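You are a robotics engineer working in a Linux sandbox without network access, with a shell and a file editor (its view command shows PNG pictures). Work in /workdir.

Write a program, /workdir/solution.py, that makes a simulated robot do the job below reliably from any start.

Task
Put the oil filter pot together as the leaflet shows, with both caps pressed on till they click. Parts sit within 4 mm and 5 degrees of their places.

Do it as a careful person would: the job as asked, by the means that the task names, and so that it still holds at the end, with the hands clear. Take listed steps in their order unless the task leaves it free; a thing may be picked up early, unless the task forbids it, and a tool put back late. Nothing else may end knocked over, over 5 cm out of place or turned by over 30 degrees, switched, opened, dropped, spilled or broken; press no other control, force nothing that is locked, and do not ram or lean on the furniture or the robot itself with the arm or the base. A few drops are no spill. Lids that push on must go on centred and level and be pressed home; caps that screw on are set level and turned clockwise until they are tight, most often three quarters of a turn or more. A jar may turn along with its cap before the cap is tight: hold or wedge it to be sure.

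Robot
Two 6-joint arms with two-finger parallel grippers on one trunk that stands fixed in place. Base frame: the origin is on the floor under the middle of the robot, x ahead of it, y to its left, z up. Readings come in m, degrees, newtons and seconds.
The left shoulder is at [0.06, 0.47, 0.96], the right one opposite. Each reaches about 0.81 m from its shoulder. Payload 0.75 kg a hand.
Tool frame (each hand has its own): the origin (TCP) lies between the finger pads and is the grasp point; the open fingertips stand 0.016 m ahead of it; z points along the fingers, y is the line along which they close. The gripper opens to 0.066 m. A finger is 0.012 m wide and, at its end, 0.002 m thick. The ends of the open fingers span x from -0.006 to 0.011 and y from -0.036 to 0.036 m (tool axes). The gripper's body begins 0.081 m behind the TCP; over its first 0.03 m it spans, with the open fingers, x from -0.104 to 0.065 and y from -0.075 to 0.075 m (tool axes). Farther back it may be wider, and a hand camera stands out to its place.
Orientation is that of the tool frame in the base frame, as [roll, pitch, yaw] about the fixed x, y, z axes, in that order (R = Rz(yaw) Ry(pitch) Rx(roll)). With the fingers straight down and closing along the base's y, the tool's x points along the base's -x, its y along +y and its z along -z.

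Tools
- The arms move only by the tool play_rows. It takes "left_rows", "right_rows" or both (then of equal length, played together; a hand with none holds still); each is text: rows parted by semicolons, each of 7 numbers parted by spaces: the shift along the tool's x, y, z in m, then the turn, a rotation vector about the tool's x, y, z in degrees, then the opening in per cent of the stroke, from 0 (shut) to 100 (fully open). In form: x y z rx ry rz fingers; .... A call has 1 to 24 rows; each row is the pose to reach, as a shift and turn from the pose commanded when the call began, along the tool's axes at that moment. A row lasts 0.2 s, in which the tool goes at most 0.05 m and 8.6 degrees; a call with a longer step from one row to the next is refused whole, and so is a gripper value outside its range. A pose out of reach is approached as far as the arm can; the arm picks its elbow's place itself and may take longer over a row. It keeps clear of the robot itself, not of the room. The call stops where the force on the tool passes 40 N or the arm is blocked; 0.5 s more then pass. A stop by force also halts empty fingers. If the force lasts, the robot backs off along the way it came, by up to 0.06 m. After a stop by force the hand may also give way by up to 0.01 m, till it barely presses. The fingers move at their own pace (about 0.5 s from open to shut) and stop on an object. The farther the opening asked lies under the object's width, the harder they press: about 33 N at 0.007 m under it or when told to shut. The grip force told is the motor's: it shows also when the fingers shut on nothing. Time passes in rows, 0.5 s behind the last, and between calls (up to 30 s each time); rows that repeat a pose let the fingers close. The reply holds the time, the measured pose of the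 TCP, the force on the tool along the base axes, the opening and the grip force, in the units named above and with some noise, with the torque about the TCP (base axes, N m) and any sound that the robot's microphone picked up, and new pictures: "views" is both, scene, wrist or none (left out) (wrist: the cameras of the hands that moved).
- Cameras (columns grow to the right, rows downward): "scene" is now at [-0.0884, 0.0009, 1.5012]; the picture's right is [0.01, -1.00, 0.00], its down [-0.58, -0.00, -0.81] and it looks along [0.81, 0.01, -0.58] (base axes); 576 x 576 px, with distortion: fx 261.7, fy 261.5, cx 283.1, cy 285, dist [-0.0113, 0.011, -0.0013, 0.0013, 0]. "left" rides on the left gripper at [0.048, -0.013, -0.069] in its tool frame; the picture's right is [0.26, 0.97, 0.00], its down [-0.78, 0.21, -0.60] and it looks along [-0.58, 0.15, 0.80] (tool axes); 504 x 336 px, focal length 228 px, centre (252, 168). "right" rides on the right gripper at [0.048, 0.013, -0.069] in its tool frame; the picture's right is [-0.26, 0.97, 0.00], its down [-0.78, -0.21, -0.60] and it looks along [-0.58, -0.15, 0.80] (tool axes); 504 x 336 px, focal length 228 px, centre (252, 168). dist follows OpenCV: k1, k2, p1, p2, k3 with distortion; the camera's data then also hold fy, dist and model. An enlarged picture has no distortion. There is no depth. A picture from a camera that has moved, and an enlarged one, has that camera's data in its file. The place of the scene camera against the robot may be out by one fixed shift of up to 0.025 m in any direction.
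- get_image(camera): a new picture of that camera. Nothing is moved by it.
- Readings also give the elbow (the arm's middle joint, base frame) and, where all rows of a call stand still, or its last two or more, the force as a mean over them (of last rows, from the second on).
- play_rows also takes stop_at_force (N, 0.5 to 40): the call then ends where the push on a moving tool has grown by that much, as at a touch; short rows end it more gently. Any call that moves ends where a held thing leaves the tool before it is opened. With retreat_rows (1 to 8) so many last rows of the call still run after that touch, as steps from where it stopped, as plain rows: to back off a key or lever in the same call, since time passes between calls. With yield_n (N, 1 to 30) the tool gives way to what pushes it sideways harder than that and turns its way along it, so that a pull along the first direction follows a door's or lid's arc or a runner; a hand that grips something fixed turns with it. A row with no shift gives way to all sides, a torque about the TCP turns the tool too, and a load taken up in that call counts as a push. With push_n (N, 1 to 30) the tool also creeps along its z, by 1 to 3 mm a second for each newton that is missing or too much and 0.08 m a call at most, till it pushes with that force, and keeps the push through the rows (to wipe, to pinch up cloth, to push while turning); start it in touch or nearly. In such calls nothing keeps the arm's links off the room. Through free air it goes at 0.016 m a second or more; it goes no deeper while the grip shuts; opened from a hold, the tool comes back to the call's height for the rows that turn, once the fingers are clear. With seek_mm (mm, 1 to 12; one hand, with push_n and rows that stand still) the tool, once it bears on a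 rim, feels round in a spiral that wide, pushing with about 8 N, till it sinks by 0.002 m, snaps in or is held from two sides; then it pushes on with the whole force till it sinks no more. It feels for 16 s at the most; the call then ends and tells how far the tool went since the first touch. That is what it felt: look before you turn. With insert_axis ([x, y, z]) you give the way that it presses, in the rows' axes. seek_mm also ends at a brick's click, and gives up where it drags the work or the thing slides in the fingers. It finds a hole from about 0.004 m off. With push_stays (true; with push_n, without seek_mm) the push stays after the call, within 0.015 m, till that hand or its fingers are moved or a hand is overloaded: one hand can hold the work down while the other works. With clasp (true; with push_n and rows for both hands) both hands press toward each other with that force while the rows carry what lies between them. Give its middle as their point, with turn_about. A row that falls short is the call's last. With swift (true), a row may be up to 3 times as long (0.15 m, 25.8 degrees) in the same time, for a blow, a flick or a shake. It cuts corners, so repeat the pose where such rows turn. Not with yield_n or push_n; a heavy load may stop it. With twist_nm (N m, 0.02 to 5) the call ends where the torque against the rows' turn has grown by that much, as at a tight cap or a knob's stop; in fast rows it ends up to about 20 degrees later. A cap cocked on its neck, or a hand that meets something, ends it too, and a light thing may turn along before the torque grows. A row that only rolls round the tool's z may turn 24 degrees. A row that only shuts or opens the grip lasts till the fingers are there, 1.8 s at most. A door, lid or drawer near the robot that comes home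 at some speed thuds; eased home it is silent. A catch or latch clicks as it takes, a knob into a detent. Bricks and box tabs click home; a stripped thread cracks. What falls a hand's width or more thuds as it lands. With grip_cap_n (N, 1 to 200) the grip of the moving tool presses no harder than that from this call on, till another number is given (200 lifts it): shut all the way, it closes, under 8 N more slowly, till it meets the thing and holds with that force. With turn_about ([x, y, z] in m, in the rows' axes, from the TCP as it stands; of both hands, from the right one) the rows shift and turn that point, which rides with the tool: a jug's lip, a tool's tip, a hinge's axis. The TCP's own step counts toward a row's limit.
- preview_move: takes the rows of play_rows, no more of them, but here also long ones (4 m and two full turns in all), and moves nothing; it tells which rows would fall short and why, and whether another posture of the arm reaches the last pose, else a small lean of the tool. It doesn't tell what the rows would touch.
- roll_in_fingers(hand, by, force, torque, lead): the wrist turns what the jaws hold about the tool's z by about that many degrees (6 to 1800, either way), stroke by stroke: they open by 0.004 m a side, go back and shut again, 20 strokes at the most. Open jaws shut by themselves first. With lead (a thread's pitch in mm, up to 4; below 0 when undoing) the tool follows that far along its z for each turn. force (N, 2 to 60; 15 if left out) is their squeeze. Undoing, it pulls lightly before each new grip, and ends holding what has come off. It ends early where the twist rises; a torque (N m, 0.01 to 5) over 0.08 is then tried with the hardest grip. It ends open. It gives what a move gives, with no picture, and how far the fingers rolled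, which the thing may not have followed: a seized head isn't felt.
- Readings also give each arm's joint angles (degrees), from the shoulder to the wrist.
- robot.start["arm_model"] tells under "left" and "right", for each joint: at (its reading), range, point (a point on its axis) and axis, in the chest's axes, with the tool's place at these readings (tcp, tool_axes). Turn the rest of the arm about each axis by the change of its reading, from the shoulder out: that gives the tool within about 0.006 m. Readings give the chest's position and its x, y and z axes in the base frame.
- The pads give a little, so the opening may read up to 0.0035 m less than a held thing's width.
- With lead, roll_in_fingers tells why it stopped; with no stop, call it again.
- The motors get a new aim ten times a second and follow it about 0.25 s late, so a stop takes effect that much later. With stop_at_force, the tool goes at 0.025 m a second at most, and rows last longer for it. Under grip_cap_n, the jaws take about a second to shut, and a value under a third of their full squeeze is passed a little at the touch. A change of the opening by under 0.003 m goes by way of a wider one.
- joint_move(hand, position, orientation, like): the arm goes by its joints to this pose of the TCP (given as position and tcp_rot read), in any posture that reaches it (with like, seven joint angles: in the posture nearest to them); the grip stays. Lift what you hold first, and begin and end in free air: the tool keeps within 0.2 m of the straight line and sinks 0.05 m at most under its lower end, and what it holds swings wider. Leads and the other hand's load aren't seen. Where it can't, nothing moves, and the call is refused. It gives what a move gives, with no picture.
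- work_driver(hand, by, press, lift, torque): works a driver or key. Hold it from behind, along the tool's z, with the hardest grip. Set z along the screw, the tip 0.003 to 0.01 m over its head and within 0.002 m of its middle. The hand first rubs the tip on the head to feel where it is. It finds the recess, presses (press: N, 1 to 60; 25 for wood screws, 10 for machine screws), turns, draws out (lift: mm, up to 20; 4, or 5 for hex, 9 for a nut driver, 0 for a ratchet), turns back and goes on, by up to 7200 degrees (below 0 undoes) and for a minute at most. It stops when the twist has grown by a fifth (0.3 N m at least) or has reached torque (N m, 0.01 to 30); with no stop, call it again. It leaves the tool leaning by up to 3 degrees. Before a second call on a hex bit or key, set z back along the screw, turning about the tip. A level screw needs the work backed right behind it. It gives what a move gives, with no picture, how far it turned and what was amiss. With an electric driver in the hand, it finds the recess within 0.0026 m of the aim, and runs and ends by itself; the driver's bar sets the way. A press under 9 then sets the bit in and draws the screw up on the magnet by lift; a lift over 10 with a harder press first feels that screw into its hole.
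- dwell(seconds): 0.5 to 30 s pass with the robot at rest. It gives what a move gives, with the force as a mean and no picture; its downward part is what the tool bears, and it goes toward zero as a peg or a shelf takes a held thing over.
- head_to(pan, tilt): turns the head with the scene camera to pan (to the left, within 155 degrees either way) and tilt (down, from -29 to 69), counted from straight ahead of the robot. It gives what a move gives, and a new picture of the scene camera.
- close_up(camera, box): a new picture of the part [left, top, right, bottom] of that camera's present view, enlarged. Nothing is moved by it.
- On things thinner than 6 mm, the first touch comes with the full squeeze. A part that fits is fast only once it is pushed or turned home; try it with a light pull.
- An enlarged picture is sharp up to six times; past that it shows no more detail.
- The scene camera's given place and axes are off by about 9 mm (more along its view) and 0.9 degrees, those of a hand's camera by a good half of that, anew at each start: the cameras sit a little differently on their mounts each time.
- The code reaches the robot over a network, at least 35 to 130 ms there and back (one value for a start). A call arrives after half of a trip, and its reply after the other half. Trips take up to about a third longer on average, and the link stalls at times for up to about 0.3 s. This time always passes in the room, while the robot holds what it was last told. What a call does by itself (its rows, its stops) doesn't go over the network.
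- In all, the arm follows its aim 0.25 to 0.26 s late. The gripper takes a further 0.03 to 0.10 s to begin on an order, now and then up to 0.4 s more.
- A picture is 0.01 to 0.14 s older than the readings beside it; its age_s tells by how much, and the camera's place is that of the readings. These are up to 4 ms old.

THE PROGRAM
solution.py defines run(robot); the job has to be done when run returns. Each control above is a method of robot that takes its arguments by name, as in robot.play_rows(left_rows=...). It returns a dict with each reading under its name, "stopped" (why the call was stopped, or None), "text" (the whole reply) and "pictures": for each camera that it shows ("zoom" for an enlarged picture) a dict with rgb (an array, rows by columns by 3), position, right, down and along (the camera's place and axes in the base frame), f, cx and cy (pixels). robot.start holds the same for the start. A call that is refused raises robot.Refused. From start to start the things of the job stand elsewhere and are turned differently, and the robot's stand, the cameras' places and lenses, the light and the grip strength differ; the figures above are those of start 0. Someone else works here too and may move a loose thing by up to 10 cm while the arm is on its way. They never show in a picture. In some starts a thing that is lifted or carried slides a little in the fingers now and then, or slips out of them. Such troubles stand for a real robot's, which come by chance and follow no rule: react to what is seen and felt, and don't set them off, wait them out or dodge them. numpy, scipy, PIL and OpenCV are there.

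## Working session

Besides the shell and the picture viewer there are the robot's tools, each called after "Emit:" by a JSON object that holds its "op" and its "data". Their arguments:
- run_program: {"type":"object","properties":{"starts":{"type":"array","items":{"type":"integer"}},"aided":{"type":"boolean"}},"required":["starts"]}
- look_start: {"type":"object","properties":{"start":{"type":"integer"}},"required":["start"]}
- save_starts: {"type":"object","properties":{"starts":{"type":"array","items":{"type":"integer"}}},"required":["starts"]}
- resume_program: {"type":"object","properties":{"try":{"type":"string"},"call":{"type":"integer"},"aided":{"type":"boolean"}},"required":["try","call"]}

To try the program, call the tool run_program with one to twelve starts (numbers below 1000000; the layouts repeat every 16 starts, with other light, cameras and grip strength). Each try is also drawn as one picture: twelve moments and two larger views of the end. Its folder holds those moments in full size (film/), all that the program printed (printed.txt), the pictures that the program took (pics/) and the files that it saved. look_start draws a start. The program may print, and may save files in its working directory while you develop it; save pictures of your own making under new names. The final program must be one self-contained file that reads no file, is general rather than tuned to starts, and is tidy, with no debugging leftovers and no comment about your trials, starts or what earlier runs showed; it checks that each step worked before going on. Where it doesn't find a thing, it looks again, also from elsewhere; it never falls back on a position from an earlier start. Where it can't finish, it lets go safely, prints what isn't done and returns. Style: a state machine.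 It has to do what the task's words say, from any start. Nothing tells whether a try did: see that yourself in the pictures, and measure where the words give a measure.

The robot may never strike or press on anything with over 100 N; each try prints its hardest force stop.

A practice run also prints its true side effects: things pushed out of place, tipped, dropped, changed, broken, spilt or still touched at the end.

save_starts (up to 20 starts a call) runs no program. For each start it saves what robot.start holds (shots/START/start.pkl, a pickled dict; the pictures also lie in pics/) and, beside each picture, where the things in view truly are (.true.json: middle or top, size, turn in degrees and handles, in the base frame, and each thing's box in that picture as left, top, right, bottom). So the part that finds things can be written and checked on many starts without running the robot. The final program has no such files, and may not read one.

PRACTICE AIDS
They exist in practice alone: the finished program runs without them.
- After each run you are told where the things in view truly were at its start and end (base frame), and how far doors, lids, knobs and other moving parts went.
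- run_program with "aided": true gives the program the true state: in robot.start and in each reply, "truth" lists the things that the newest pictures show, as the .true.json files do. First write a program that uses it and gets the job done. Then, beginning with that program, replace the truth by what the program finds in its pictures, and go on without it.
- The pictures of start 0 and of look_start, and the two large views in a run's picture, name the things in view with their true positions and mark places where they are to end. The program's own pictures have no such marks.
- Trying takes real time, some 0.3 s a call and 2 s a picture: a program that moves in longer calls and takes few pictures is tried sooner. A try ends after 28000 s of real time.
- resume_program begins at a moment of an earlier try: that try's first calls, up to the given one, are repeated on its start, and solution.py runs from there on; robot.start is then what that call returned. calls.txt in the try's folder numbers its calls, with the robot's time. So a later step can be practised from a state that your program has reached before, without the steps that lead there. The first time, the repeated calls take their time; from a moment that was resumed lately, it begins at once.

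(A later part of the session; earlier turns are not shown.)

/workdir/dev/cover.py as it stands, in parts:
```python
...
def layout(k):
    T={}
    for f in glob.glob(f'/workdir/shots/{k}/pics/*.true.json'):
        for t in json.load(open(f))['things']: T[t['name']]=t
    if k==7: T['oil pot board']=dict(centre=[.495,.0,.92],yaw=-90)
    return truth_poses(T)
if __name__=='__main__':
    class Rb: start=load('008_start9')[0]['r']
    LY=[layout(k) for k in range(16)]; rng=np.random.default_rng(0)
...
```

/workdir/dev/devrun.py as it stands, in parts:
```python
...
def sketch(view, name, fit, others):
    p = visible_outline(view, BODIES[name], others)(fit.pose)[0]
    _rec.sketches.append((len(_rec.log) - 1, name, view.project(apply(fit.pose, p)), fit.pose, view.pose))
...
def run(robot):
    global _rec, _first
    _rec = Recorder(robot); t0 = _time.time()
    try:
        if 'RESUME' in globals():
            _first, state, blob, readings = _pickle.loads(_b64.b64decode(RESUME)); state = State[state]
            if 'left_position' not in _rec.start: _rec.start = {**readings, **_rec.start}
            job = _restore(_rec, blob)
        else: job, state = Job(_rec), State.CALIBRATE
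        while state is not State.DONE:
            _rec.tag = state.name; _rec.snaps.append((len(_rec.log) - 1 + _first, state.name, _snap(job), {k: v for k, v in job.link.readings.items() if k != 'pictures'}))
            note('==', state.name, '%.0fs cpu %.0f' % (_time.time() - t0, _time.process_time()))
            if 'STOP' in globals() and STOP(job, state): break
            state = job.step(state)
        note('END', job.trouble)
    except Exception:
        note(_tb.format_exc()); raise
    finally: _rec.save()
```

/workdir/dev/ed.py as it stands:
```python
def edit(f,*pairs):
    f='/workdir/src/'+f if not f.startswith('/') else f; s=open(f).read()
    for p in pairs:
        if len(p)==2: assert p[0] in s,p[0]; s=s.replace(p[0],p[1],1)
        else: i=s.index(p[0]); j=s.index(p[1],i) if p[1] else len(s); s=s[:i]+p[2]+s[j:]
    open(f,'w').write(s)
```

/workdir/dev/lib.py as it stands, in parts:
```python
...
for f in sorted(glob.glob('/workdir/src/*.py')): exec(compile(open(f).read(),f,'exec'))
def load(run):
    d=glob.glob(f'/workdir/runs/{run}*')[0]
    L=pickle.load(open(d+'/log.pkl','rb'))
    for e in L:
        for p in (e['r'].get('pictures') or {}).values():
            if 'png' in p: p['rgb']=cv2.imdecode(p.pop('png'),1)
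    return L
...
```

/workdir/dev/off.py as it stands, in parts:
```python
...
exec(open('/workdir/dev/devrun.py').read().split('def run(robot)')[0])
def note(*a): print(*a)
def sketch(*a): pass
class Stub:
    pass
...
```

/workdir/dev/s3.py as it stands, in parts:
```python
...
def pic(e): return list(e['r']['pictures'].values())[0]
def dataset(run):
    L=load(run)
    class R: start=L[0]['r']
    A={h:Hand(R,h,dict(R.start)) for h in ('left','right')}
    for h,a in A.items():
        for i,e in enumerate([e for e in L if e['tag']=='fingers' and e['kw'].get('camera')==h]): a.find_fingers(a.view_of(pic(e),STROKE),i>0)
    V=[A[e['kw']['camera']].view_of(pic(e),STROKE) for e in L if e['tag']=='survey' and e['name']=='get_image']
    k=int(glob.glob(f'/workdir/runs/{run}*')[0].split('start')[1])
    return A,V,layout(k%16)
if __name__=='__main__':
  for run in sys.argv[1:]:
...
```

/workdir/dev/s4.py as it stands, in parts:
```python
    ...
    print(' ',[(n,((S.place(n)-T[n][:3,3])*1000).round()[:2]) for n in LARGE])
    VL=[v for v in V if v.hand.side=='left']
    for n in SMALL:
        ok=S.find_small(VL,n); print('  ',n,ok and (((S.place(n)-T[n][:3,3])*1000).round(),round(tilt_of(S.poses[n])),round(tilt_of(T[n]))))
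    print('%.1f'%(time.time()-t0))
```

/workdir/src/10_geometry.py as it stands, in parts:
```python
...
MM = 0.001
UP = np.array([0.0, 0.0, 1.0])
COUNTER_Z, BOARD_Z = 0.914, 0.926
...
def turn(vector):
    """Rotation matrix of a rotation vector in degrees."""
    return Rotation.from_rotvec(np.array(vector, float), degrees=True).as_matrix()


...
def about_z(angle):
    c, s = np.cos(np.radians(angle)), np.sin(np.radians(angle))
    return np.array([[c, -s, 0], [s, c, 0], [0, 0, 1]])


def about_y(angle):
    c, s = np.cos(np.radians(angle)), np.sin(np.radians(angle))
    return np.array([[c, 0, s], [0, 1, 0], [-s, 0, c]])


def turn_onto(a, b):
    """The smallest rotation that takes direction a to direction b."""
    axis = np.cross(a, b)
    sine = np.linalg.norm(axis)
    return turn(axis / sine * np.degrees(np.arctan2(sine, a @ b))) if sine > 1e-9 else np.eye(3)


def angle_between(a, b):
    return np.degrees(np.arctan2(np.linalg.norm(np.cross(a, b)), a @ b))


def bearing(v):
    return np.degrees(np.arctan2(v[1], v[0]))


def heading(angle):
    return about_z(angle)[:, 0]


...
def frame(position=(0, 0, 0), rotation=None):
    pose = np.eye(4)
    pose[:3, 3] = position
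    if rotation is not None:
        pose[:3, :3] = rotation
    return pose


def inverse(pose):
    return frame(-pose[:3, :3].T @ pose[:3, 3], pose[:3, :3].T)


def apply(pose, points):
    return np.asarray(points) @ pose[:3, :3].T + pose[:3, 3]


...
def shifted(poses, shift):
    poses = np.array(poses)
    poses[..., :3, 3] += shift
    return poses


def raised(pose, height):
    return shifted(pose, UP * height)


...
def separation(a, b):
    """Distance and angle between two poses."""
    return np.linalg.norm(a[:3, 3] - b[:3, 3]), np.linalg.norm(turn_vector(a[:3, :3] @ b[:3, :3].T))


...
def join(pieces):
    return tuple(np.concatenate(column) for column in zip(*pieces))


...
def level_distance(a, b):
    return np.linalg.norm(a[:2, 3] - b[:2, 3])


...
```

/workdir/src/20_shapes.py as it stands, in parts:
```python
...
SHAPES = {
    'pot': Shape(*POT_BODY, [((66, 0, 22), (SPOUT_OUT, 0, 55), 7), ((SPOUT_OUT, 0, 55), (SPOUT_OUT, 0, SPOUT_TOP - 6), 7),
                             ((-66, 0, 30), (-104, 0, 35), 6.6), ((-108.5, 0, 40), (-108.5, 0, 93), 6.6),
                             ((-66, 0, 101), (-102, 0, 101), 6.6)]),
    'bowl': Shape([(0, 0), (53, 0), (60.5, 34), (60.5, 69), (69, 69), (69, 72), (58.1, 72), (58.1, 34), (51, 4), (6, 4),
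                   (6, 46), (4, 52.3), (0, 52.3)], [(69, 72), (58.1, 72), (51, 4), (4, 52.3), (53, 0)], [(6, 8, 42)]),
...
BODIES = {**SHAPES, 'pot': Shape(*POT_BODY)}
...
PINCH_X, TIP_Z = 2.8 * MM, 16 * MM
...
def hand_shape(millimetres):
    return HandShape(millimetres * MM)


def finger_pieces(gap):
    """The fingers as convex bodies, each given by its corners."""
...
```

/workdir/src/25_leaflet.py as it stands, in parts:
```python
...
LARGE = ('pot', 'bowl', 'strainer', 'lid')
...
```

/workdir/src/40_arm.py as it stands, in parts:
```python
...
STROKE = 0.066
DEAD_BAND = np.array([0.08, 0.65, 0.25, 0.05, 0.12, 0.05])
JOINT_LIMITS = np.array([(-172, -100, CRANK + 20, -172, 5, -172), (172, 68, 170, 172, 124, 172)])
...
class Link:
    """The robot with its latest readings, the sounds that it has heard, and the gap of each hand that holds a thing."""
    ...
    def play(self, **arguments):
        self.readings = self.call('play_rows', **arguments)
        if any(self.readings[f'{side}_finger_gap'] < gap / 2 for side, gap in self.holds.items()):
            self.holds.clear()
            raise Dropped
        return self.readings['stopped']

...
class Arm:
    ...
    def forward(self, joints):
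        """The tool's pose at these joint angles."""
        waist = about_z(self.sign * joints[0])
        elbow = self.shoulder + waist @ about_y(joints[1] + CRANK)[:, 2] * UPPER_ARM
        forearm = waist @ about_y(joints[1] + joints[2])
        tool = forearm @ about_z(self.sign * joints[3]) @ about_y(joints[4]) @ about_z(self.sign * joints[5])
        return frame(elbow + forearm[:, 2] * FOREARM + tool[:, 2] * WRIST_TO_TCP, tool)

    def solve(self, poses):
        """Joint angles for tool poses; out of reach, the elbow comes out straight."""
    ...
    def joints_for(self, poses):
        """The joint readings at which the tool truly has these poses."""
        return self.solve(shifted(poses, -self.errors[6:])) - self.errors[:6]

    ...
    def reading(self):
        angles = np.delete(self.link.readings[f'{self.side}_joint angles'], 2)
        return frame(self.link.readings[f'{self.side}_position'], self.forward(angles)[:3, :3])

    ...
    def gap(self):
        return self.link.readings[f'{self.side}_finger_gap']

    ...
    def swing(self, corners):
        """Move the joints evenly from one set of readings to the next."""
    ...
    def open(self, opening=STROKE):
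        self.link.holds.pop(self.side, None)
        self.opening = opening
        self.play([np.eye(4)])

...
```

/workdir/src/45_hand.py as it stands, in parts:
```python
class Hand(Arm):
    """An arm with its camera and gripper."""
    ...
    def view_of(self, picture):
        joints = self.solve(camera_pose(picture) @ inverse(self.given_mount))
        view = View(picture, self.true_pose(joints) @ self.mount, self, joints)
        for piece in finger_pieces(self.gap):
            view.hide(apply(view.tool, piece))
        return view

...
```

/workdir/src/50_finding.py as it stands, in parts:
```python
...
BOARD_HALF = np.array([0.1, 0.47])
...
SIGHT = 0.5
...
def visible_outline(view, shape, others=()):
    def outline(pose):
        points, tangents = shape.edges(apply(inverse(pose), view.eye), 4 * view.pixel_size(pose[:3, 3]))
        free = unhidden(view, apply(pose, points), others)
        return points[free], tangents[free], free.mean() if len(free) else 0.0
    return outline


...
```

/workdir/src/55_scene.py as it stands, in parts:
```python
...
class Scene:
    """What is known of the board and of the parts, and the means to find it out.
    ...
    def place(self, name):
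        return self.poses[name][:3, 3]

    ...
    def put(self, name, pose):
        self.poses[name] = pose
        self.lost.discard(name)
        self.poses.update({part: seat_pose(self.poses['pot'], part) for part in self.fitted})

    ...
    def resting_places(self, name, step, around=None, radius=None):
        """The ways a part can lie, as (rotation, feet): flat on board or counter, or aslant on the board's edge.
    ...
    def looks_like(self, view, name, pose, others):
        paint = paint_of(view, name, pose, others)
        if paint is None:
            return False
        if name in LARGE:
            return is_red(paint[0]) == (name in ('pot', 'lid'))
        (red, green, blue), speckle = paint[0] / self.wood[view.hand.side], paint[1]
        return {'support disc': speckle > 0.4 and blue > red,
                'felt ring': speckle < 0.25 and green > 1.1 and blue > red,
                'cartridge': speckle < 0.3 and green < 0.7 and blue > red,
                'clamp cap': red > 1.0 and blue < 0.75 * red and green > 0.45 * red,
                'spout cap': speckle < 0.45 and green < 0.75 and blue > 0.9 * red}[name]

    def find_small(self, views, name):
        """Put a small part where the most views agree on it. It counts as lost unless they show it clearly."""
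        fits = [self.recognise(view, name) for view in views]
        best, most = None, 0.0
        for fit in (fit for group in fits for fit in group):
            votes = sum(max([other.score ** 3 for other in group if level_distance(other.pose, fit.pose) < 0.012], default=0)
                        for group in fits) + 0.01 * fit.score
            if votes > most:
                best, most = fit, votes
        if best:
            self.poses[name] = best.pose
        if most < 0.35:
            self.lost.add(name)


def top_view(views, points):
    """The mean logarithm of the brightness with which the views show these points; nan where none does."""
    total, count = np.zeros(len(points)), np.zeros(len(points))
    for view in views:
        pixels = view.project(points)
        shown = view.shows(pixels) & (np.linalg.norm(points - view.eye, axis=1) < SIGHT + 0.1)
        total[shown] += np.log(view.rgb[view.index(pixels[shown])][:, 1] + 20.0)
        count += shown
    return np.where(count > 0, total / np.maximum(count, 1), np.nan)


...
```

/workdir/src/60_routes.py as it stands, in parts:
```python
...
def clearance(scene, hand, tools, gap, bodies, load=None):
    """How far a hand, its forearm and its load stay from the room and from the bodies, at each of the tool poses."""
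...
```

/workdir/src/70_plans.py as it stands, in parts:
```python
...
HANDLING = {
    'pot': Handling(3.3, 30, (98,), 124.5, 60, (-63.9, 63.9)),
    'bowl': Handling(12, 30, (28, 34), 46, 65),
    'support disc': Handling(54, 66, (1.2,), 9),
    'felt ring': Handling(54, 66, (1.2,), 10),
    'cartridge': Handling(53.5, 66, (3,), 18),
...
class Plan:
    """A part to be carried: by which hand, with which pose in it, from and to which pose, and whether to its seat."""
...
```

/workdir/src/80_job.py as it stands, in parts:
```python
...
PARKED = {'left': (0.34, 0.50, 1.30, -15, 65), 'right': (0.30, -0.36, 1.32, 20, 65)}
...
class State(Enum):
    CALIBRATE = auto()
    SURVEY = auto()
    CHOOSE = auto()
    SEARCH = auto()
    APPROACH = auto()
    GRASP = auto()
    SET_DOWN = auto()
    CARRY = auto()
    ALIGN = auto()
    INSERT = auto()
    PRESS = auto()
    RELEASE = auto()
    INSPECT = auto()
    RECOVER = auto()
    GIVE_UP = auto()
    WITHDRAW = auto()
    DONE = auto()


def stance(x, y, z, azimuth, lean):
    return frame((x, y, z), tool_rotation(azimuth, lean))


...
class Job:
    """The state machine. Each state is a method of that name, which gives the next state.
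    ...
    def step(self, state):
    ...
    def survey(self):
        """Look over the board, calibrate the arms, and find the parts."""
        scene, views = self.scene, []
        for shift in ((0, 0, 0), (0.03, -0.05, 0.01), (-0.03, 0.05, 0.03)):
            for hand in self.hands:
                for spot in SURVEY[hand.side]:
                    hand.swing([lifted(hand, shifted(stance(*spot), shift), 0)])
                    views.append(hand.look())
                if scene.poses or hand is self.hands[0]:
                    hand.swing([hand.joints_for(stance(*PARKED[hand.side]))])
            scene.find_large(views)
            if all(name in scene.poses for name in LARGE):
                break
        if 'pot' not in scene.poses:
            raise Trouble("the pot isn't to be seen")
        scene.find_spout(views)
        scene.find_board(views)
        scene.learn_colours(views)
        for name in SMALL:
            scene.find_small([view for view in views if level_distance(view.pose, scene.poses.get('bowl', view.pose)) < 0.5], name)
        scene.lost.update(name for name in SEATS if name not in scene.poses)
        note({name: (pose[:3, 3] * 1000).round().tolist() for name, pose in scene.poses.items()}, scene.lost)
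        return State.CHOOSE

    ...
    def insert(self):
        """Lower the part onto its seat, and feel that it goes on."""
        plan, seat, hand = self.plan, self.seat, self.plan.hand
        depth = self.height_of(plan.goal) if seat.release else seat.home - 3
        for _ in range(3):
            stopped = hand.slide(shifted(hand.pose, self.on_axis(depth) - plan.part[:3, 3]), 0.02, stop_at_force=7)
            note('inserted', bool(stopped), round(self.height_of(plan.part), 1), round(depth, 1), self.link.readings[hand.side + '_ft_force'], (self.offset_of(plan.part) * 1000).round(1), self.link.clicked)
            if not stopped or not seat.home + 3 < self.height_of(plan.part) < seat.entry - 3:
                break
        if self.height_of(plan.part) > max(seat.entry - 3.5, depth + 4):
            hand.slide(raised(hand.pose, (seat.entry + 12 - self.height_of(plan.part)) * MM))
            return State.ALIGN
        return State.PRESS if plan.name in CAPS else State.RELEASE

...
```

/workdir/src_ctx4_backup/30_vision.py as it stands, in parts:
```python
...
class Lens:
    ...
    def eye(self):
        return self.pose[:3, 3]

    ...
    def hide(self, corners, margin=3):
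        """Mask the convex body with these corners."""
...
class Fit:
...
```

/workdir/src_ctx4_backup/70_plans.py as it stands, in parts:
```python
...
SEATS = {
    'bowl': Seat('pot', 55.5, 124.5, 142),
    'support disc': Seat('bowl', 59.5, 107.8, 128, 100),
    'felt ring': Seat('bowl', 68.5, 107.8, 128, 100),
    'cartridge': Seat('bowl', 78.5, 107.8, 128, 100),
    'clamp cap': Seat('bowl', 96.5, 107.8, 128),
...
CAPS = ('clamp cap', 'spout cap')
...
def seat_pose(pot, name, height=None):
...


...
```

```bash
cd /workdir/dev && python3 - <<'E'
from ed import edit
edit('80_job.py',("""                if scene.poses or hand is self.hands[0]:
                    hand.swing([hand.joints_for(stance(*PARKED[hand.side]))])
""",""),("scene.find_small([view for view in views if level_distance(view.pose, scene.poses.get('bowl', view.pose)) < 0.5], name)","scene.find_small(views, name)"))
edit('55_scene.py',("        fits = [self.recognise(view, name) for view in views]","def top_view(",'''        fits, most = [], 0.0
        for view in views:
            fits.append(self.recognise(view, name))
            for fit in (fit for group in fits for fit in group):
                votes = 0.01 * fit.score + sum(
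                    max([other.score ** 3 for other in group if level_distance(other.pose, fit.pose) < 0.012], default=0)
                    for group in fits)
                if votes > most:
                    best, most = fit, votes
            if most > 1:
                break
        if most:
            self.poses[name] = best.pose
        if most < 0.35:
            self.lost.add(name)
        note('votes', name, len(fits), round(most, 2))


'''))
edit('/workdir/dev/s3.py',("A={h:Hand(R,h,dict(R.start)) for h in ('left','right')}","link=Link(R); A={h:Hand(link,h) for h in ('left','right')}"),("a.view_of(pic(e),STROKE)","a.view_of(pic(e))"),(".view_of(pic(e),STROKE) for e",".view_of(pic(e)) for e"))
edit('/workdir/dev/s4.py',("    VL=[v for v in V if v.hand.side=='left']\n",""),("ok=S.find_small(VL,n);","S.find_small(V,n); ok=n in S.poses;"))
edit('/workdir/dev/lib.py',("def load(run):","def note(*a): print(*a)\ndef sketch(*a): pass\ndef load(run):"))
E
cat > mock.py <<'E'
# a toy world for trying the state machine offline
from cover import *
import json
START=load('008_start9')[0]['r']
class Mock:
    class Refused(Exception): pass
    def __init__(s,k,seed=0,troubles=()):
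        s.rng=np.random.default_rng(seed); s.T=layout(k); s.board=s.T.pop('board'); s.troubles=dict(troubles)
        if 'clamp cap' not in s.T: s.T['clamp cap']=frame((*(s.T['pot'][:2,3]+(.1,.02)),COUNTER_Z))
        s.start=START; s.link=Link(s); s.arms={h:Hand(s.link,h) for h in('left','right')}
        s.q={h:a.joints for h,a in s.arms.items()}; s.cmd={h:a.reading for h,a in s.arms.items()}; s.gap={h:STROKE for h in s.arms}
        s.held={}; s.seated=[]; s.time=0; s.calls=0; s.pics=0; s.worst=(1,None); s.state=None; s.snapped=set(); s.carried=0
        s.scene=Scene(list(s.arms.values())); s.scene.board=s.board; s.scene.poses=s.T
    def pose(s,h): return s.arms[h].forward(s.q[h])
    def floor(s,n,P):
        if n in SEATS and level_distance(P,seat_pose(s.T['pot'],n))<.012:
            return s.T['pot'][2,3]+(SEATS[n].home if level_distance(P,seat_pose(s.T['pot'],n))<SEATS[n].play*MM else SEATS[n].entry)*MM
        return BOARD_Z if (np.abs(apply(inverse(s.board),P[:3,3])[:2])<BOARD_HALF).all() else COUNTER_Z
    def let_go(s,h,scatter=0):
        n,_=s.held.pop(h); P=s.T[n]; z=s.floor(n,P)
        if n in SEATS and abs(z-s.T['pot'][2,3]-SEATS[n].home*MM)<1e-6: s.T[n]=seat_pose(s.T['pot'],n); s.seated.append(n)
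        else:
            if P[2,3]-z>.006: note('   MOCK fell',n,round((P[2,3]-z)*1000))
            s.T[n]=frame((*P[:2,3],z),about_z(bearing(P[:,0])))
            if scatter: s.displace(n,scatter)
    def displace(s,n,d):
        for _ in range(2000):
            P=shifted(s.T[n],heading(s.rng.uniform(0,360))*s.rng.uniform(.3*d,d)); d+=.0001; P=frame((*P[:2,3],BOARD_Z),about_z(bearing(P[:,0])))
            if (np.abs(apply(inverse(s.board),P[:3,3])[:2])<BOARD_HALF-.5*SHAPES[n].radius).all() and all(np.linalg.norm(apply(p,sh.skin)[:,None,:2]-apply(P,SHAPES[n].skin)[:,:2],axis=2).min()>.01 and level_distance(p,P)>.06 for o,p in s.T.items() for sh in [SHAPES[o]] if o!=n and o not in s.seated and o not in [x[0] for x in s.held.values()]): break
        note('   MOCK moved',n,((P-s.T[n])[:3,3]*1000).round()); s.T[n]=P
        for o in s.seated: s.T[o]=seat_pose(s.T['pot'],o)
    def play_rows(s,left_rows=None,right_rows=None,stop_at_force=None,push_n=None,insert_axis=None):
        h='left' if left_rows else 'right'; a=s.arms[h]; rows=np.array([r.split() for r in (left_rows or right_rows).split(';')],float)
        assert len(rows)<=24; base=s.cmd[h]; last=np.eye(4); stopped=None; heard=None; s.calls+=1; s.time+=.5
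        steps=[frame(r[:3],turn(r[3:6])) for r in rows]
        for p,q in zip([np.eye(4)]+steps,steps):
            d,ang=separation(p,q)
            if d>.05 or ang>8.6: raise s.Refused('step %.3f %.1f'%(d,ang))
        for r,st in zip(rows,steps):
            s.time+=.2; s.cmd[h]=base@st; want=a.solve(s.cmd[h]); old=s.q[h]
            if (want<JOINT_LIMITS[0]-[3,3,20,3,4,3]).any() or (want>JOINT_LIMITS[1]+3).any(): note('   MOCK limit',want.round())
            band=DEAD_BAND*s.rng.uniform(.8,1.3,6); s.q[h]=np.clip(old,want-band,want+band); tool=s.pose(h)
            if h in s.held:
                n,ih=s.held[h]; P=tool@ih; low=s.floor(n,P)-P[2,3]
                if low>0 and P[2,3]<s.T[n][2,3]+1e-4:
                    tool=raised(tool,low); s.q[h]=a.solve(tool); P=tool@ih
                    if stop_at_force and low>.003: stopped='force'; s.cmd[h]=raised(s.cmd[h],low-.002)
                s.carried+=np.linalg.norm((P-s.T[n])[:3,3]); s.T[n]=P
                if push_n and push_n>=12 and n in CAPS and n not in s.snapped and level_distance(P,seat_pose(s.T['pot'],n))<SEATS[n].play*MM: heard='snap'; s.snapped.add(n)
                if s.troubles.get(n)=='slide' and s.carried>.08: del s.troubles[n]; s.held[h]=(n,frame((0,0,.005),about_y(12))@ih); note('   MOCK slide')
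                if s.troubles.get(n)=='slip' and s.carried>.08: del s.troubles[n]; s.let_go(h,.04); s.gap[h]=0; stopped='left the tool'
            elif not s.held:
                for n in list(s.troubles):
                    if s.troubles[n]=='move' and s.state=='APPROACH' and np.linalg.norm(tool[:3,3]-s.T[n][:3,3])<.16 and s.job.plan.name==n: del s.troubles[n]; s.displace(n,.1)
            if s.troubles.get('pot')=='move2' and s.state=='CARRY' and len(s.seated)==s.troubles.get('after',0): del s.troubles['pot']; s.displace('pot',.08)
            o=r[6]/100*STROKE
            if h in s.held and o>s.gap[h]: s.let_go(h); s.gap[h]=o
            elif h not in s.held and o<1e-6 and s.gap[h]>0:
                s.gap[h]=0
                for n,P in s.T.items():
                    p=apply(inverse(P),apply(tool,(PINCH_X,0,.012))); H=HANDLING[n]
                    if abs(np.hypot(*p[:2])-abs(H.offsets[0])*MM)<.012 and H.tips[0]*MM-.002<p[2]<H.top*MM+.004 and n not in s.seated[:-1]:
                        ih=inverse(tool)@P; ih[1,3]=np.sign(ih[1,3])*abs(H.offsets[0])*MM; s.held[h]=(n,ih); s.gap[h]=(H.width-1)*MM; s.carried=0
                        if n in s.seated: s.seated.remove(n)
            elif h not in s.held: s.gap[h]=o
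            s.check(h,tool)
            if stopped: break
        R=dict(stopped=stopped,text='')
        for k,a in s.arms.items(): R.update({k+'_position':s.pose(k)[:3,3],k+'_joint angles':np.insert(s.q[k],2,0),k+'_finger_gap':s.gap[k],k+'_ft_force':[0,0,0]})
        if heard: R['heard']=heard
        s.link.readings=R; return R
    def check(s,h,tool):
        n=s.held[h][0] if h in s.held else None; other='left' if h=='right' else 'right'
        near=s.state in('GRASP','RELEASE','SET_DOWN','INSERT','PRESS','INSPECT','RECOVER','ALIGN')
        skip=[n]+([s.job.plan.name] if near else [])
        B=[(SHAPES[o],p) for o,p in s.T.items() if o not in skip]+[(hand_shape(round(s.gap[other]/MM)),s.pose(other))]
        load=Plan(n,None,s.held[h][1],None,None,0,0) if n and s.state=='CARRY' else None
        c=clearance(s.scene,s.arms[h],[tool],s.gap[h],B,load)[0]
        if c<s.worst[0]: s.worst=(c,s.state,s.job.plan and s.job.plan.name,s.calls)
        if c<0: note('   MOCK touch',round(c*1000,1),s.state)
class LightView(Lens):
    def coarse(s,*a): return s
M=None
def look(hand,points=None):
    M.pics+=1; M.time+=.3; v=LightView(Hand.FOCAL,Hand.PICTURE/2,Hand.PICTURE,hand.pose@hand.mount); v.hand=hand; v.bystanders=[]
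    for p in finger_pieces(hand.gap): v.hide(apply(hand.pose,p))
    return v
Hand.look=look; Hand.close_up=lambda h,b:look(h); Hand.find_fingers=lambda *a:True
def truth(n): return seat_pose(M.T['pot'],'spout cap',0) if n=='spout' else M.T[n]
def seen_fit(view,n,noise=.0004):
    P=truth(n); others=[(BODIES[o] if n=='spout' else SHAPES[o],p) for o,p in M.T.items() if o!=n and not (n in M.seated+['pot'] and 0)]+view.bystanders
    pts,_,seen=visible_outline(view,BODIES[n],others)(P)
    if len(pts)<12 or np.linalg.norm(P[:3,3]-view.eye)>SIGHT: return Fit(P)
    return Fit(shifted(P,M.rng.normal(0,noise,3)),.85,seen,np.diag([1e-7]*3+[.2]*3))
def refine(view,shape,expected,error,tilt,others):
    n=next(k for k,v in BODIES.items() if v is shape); f=seen_fit(view,n)
    if np.abs((f.pose-expected)[:3,3]).max()>error+.002 or angle_between(f.pose[:3,2],expected[:3,2])>2.5*tilt+3: return Fit(expected)
    f.pose=frame(f.pose[:3,3],turn_onto(expected[:3,2],f.pose[:3,2])@expected[:3,:3]); return f
def recognise(s,view,n,around=None,radius=None):
    list(s.resting_places(n,.02,around,radius)); f=seen_fit(view,n,.001)
    if n in M.seated and n not in s.fitted: return []
    f.pose=frame(f.pose[:3,3],turn_onto(UP,f.pose[:3,2]))
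    return [f] if f.seen>.45 and (around is None or np.linalg.norm((f.pose[:3,3]-around)[:2])<radius) else []
Scene.recognise=recognise; Scene.looks_like=lambda *a:True; Scene.learn_colours=lambda *a:None
def find_large(s,V): s.poses={n:shifted(M.T[n],M.rng.normal(0,.0012,3)*[1,1,0]) for n in LARGE}
def find_spout(s,V): s.put('pot',frame(s.place('pot'),about_z(bearing(M.T['pot'][:,0])+M.rng.normal(0,1))))
def find_board(s,V): s.board=M.board
Scene.find_large,Scene.find_spout,Scene.find_board=find_large,find_spout,find_board
LOG=[]
def note(*a): LOG.append('%d '%(M.calls if M else 0)+' '.join(map(str,a)))
def trial(k,seed=0,troubles=()):
    global M
    LOG.clear(); M=Mock(k,seed,troubles); job=M.job=Job(M); st=State.CALIBRATE; t0=time.time(); import io,contextlib,traceback; out=io.StringIO()
    try:
      with contextlib.redirect_stdout(out):
        while st is not State.DONE: M.state=st.name; note('==',st.name,'%.0f'%(time.time()-t0)); st=job.step(st)
    except Exception: note(traceback.format_exc()); out.write('EXC '+traceback.format_exc()[-400:])
    open('/tmp/mock%d_%d.txt'%(k,seed),'w').write('\n'.join(LOG)+'\n')
    print(k,seed,dict(troubles),'OK' if M.seated==list(SEATS) else 'FAIL '+out.getvalue(),'sim %.0fs calls %d pics %d cpu %.0f'%(M.time,M.calls,M.pics,time.time()-t0),'worst %.1f'%(M.worst[0]*1000),M.worst[1:],'searches',sum('== SEARCH' in l for l in LOG),flush=True)
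if __name__=='__main__':
    for a in sys.argv[1:]:
        k,_,seed=a.partition(':'); seed=int(seed or 0); tr={}
        if seed:
            r=np.random.default_rng(seed*100+int(k)); tr={str(n):str(r.choice(['move','slip','slide'])) for n in r.choice(list(SEATS),3,replace=False)}
            if seed%2==0: tr.update(pot='move2',after=int(r.integers(0,8)))
        trial(int(k),seed,tr)
E
export OMP_NUM_THREADS=1 OPENBLAS_NUM_THREADS=1; (python3 s4.py 008_start0 008_start13 > /tmp/o1 2>&1 & python3 mock.py 11 > /tmp/o2 2>&1; wait; cat /tmp/o1 /tmp/o2); head -80 /tmp/mock11_0.txt
```

```text
008_start0 40.2
  [('pot', array([-3.,  4.])), ('bowl', array([-10.,   5.])), ('strainer', array([-1.,  5.])), ('lid', array([-0.,  6.]))]
votes support disc 3 1.01
   support disc (array([-6.,  6.,  1.]), 1, 0)
votes felt ring 4 1.21
   felt ring (array([-8.,  3., -1.]), 19, 18)
votes cartridge 4 1.29
   cartridge (array([-7.,  6., -0.]), 0, 0)
votes clamp cap 3 1.07
   clamp cap (array([-3.,  8.,  0.]), 1, 0)
votes spout cap 4 1.09
   spout cap (array([-4.,  5., -0.]), 2, 0)
8.1
008_start13 39.0
  [('pot', array([-5.,  1.])), ('bowl', array([-3., -0.])), ('strainer', array([-6.,  1.])), ('lid', array([-7.,  3.]))]
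votes support disc 7 1.08
   support disc (array([-5.,  2.,  2.]), 1, 0)
votes felt ring 5 1.12
   felt ring (array([-3., -1.,  1.]), 2, 0)
votes cartridge 5 1.12
   cartridge (array([-1.,  0., -2.]), 0, 0)
votes clamp cap 12 0.47
   clamp cap (array([-4., -1.,  0.]), 2, 0)
votes spout cap 6 1.44
   spout cap (array([-1., -1., -1.]), 5, 0)
14.0
11 0 {} FAIL votes support disc 4 1.24
votes felt ring 4 1.24
votes cartridge 4 1.24
votes clamp cap 4 1.02
votes spout cap 9 0.62
{'pot': [403.0, 118.0, 926.0], 'bowl': [336.0, 530.0, 926.0], 'strainer': [388.0, -98.0, 926.0], 'lid': [386.0, -270.0, 926.0], 'support disc': [427.0, 300.0, 926.0], 'felt ring': [438.0, 384.0, 925.0], 'cartridge': [340.0, 383.0, 927.0], 'clamp cap': [524.0, 408.0, 915.0], 'spout cap': [275.0, 295.0, 914.0]} set()
PLAN bowl left True 0.4 lean 10 [403. 118. 982.]
face left 0.79 1.0
go left 1 21
EXC , 0.005, 1.5, self.before(view, name)) for start in poses]
            ~~~~~~^^^^^^^^^^^^^^^^^^^^^^^^^^^^^^^^^^^^^^^^^^^^^^^^^^^^^^^^^^^^^^^^
  File "/workdir/src/50_finding.py", line 48, in refine
    scores = view.edge_scores(points, tangents, shifts, slack) - 0.08 * (shifts ** 2).sum(1) / error ** 2
             ^^^^^^^^^^^^^^^^
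AttributeError: 'LightView' object has no attribute 'edge_scores'
 sim 42s calls 13 pics 14 cpu 4 worst -29.3 ('CALIBRATE', None, 2) searches 0
0 == CALIBRATE 0
2    MOCK touch -25.6 CALIBRATE
2    MOCK touch -29.3 CALIBRATE
2    MOCK touch -23.3 CALIBRATE
2    MOCK touch -14.7 CALIBRATE
2    MOCK touch -4.1 CALIBRATE
2 == SURVEY 0
12 == CHOOSE 1
12 == APPROACH 3
13 Traceback (most recent call last):
  File "/workdir/dev/mock.py", line 116, in trial
    while st is not State.DONE: M.state=st.name; note('==',st.name,'%.0f'%(time.time()-t0)); st=job.step(st)
                                                                                                ~~~~~~~~^^^^
  File "/workdir/src/80_job.py", line 61, in step
    return getattr(self, state.name.lower())()
           ~~~~~~~~~~~~~~~~~~~~~~~~~~~~~~~~~^^
  File "/workdir/src/80_job.py", line 296, in approach
    found = self.look_closely(hand, name, plan.start)
  File "/workdir/src/80_job.py", line 126, in look_closely
    found = self.scene.pinpoint(view, name, pose)
  File "/workdir/src/55_scene.py", line 187, in pinpoint
    fits = [refine(view, BODIES[name], start, 0.005, 1.5, self.before(view, name)) for start in poses]
            ~~~~~~^^^^^^^^^^^^^^^^^^^^^^^^^^^^^^^^^^^^^^^^^^^^^^^^^^^^^^^^^^^^^^^^
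  File "/workdir/src/50_finding.py", line 48, in refine
    scores = view.edge_scores(points, tangents, shifts, slack) - 0.08 * (shifts ** 2).sum(1) / error ** 2
             ^^^^^^^^^^^^^^^^
AttributeError: 'LightView' object has no attribute 'edge_scores'
```

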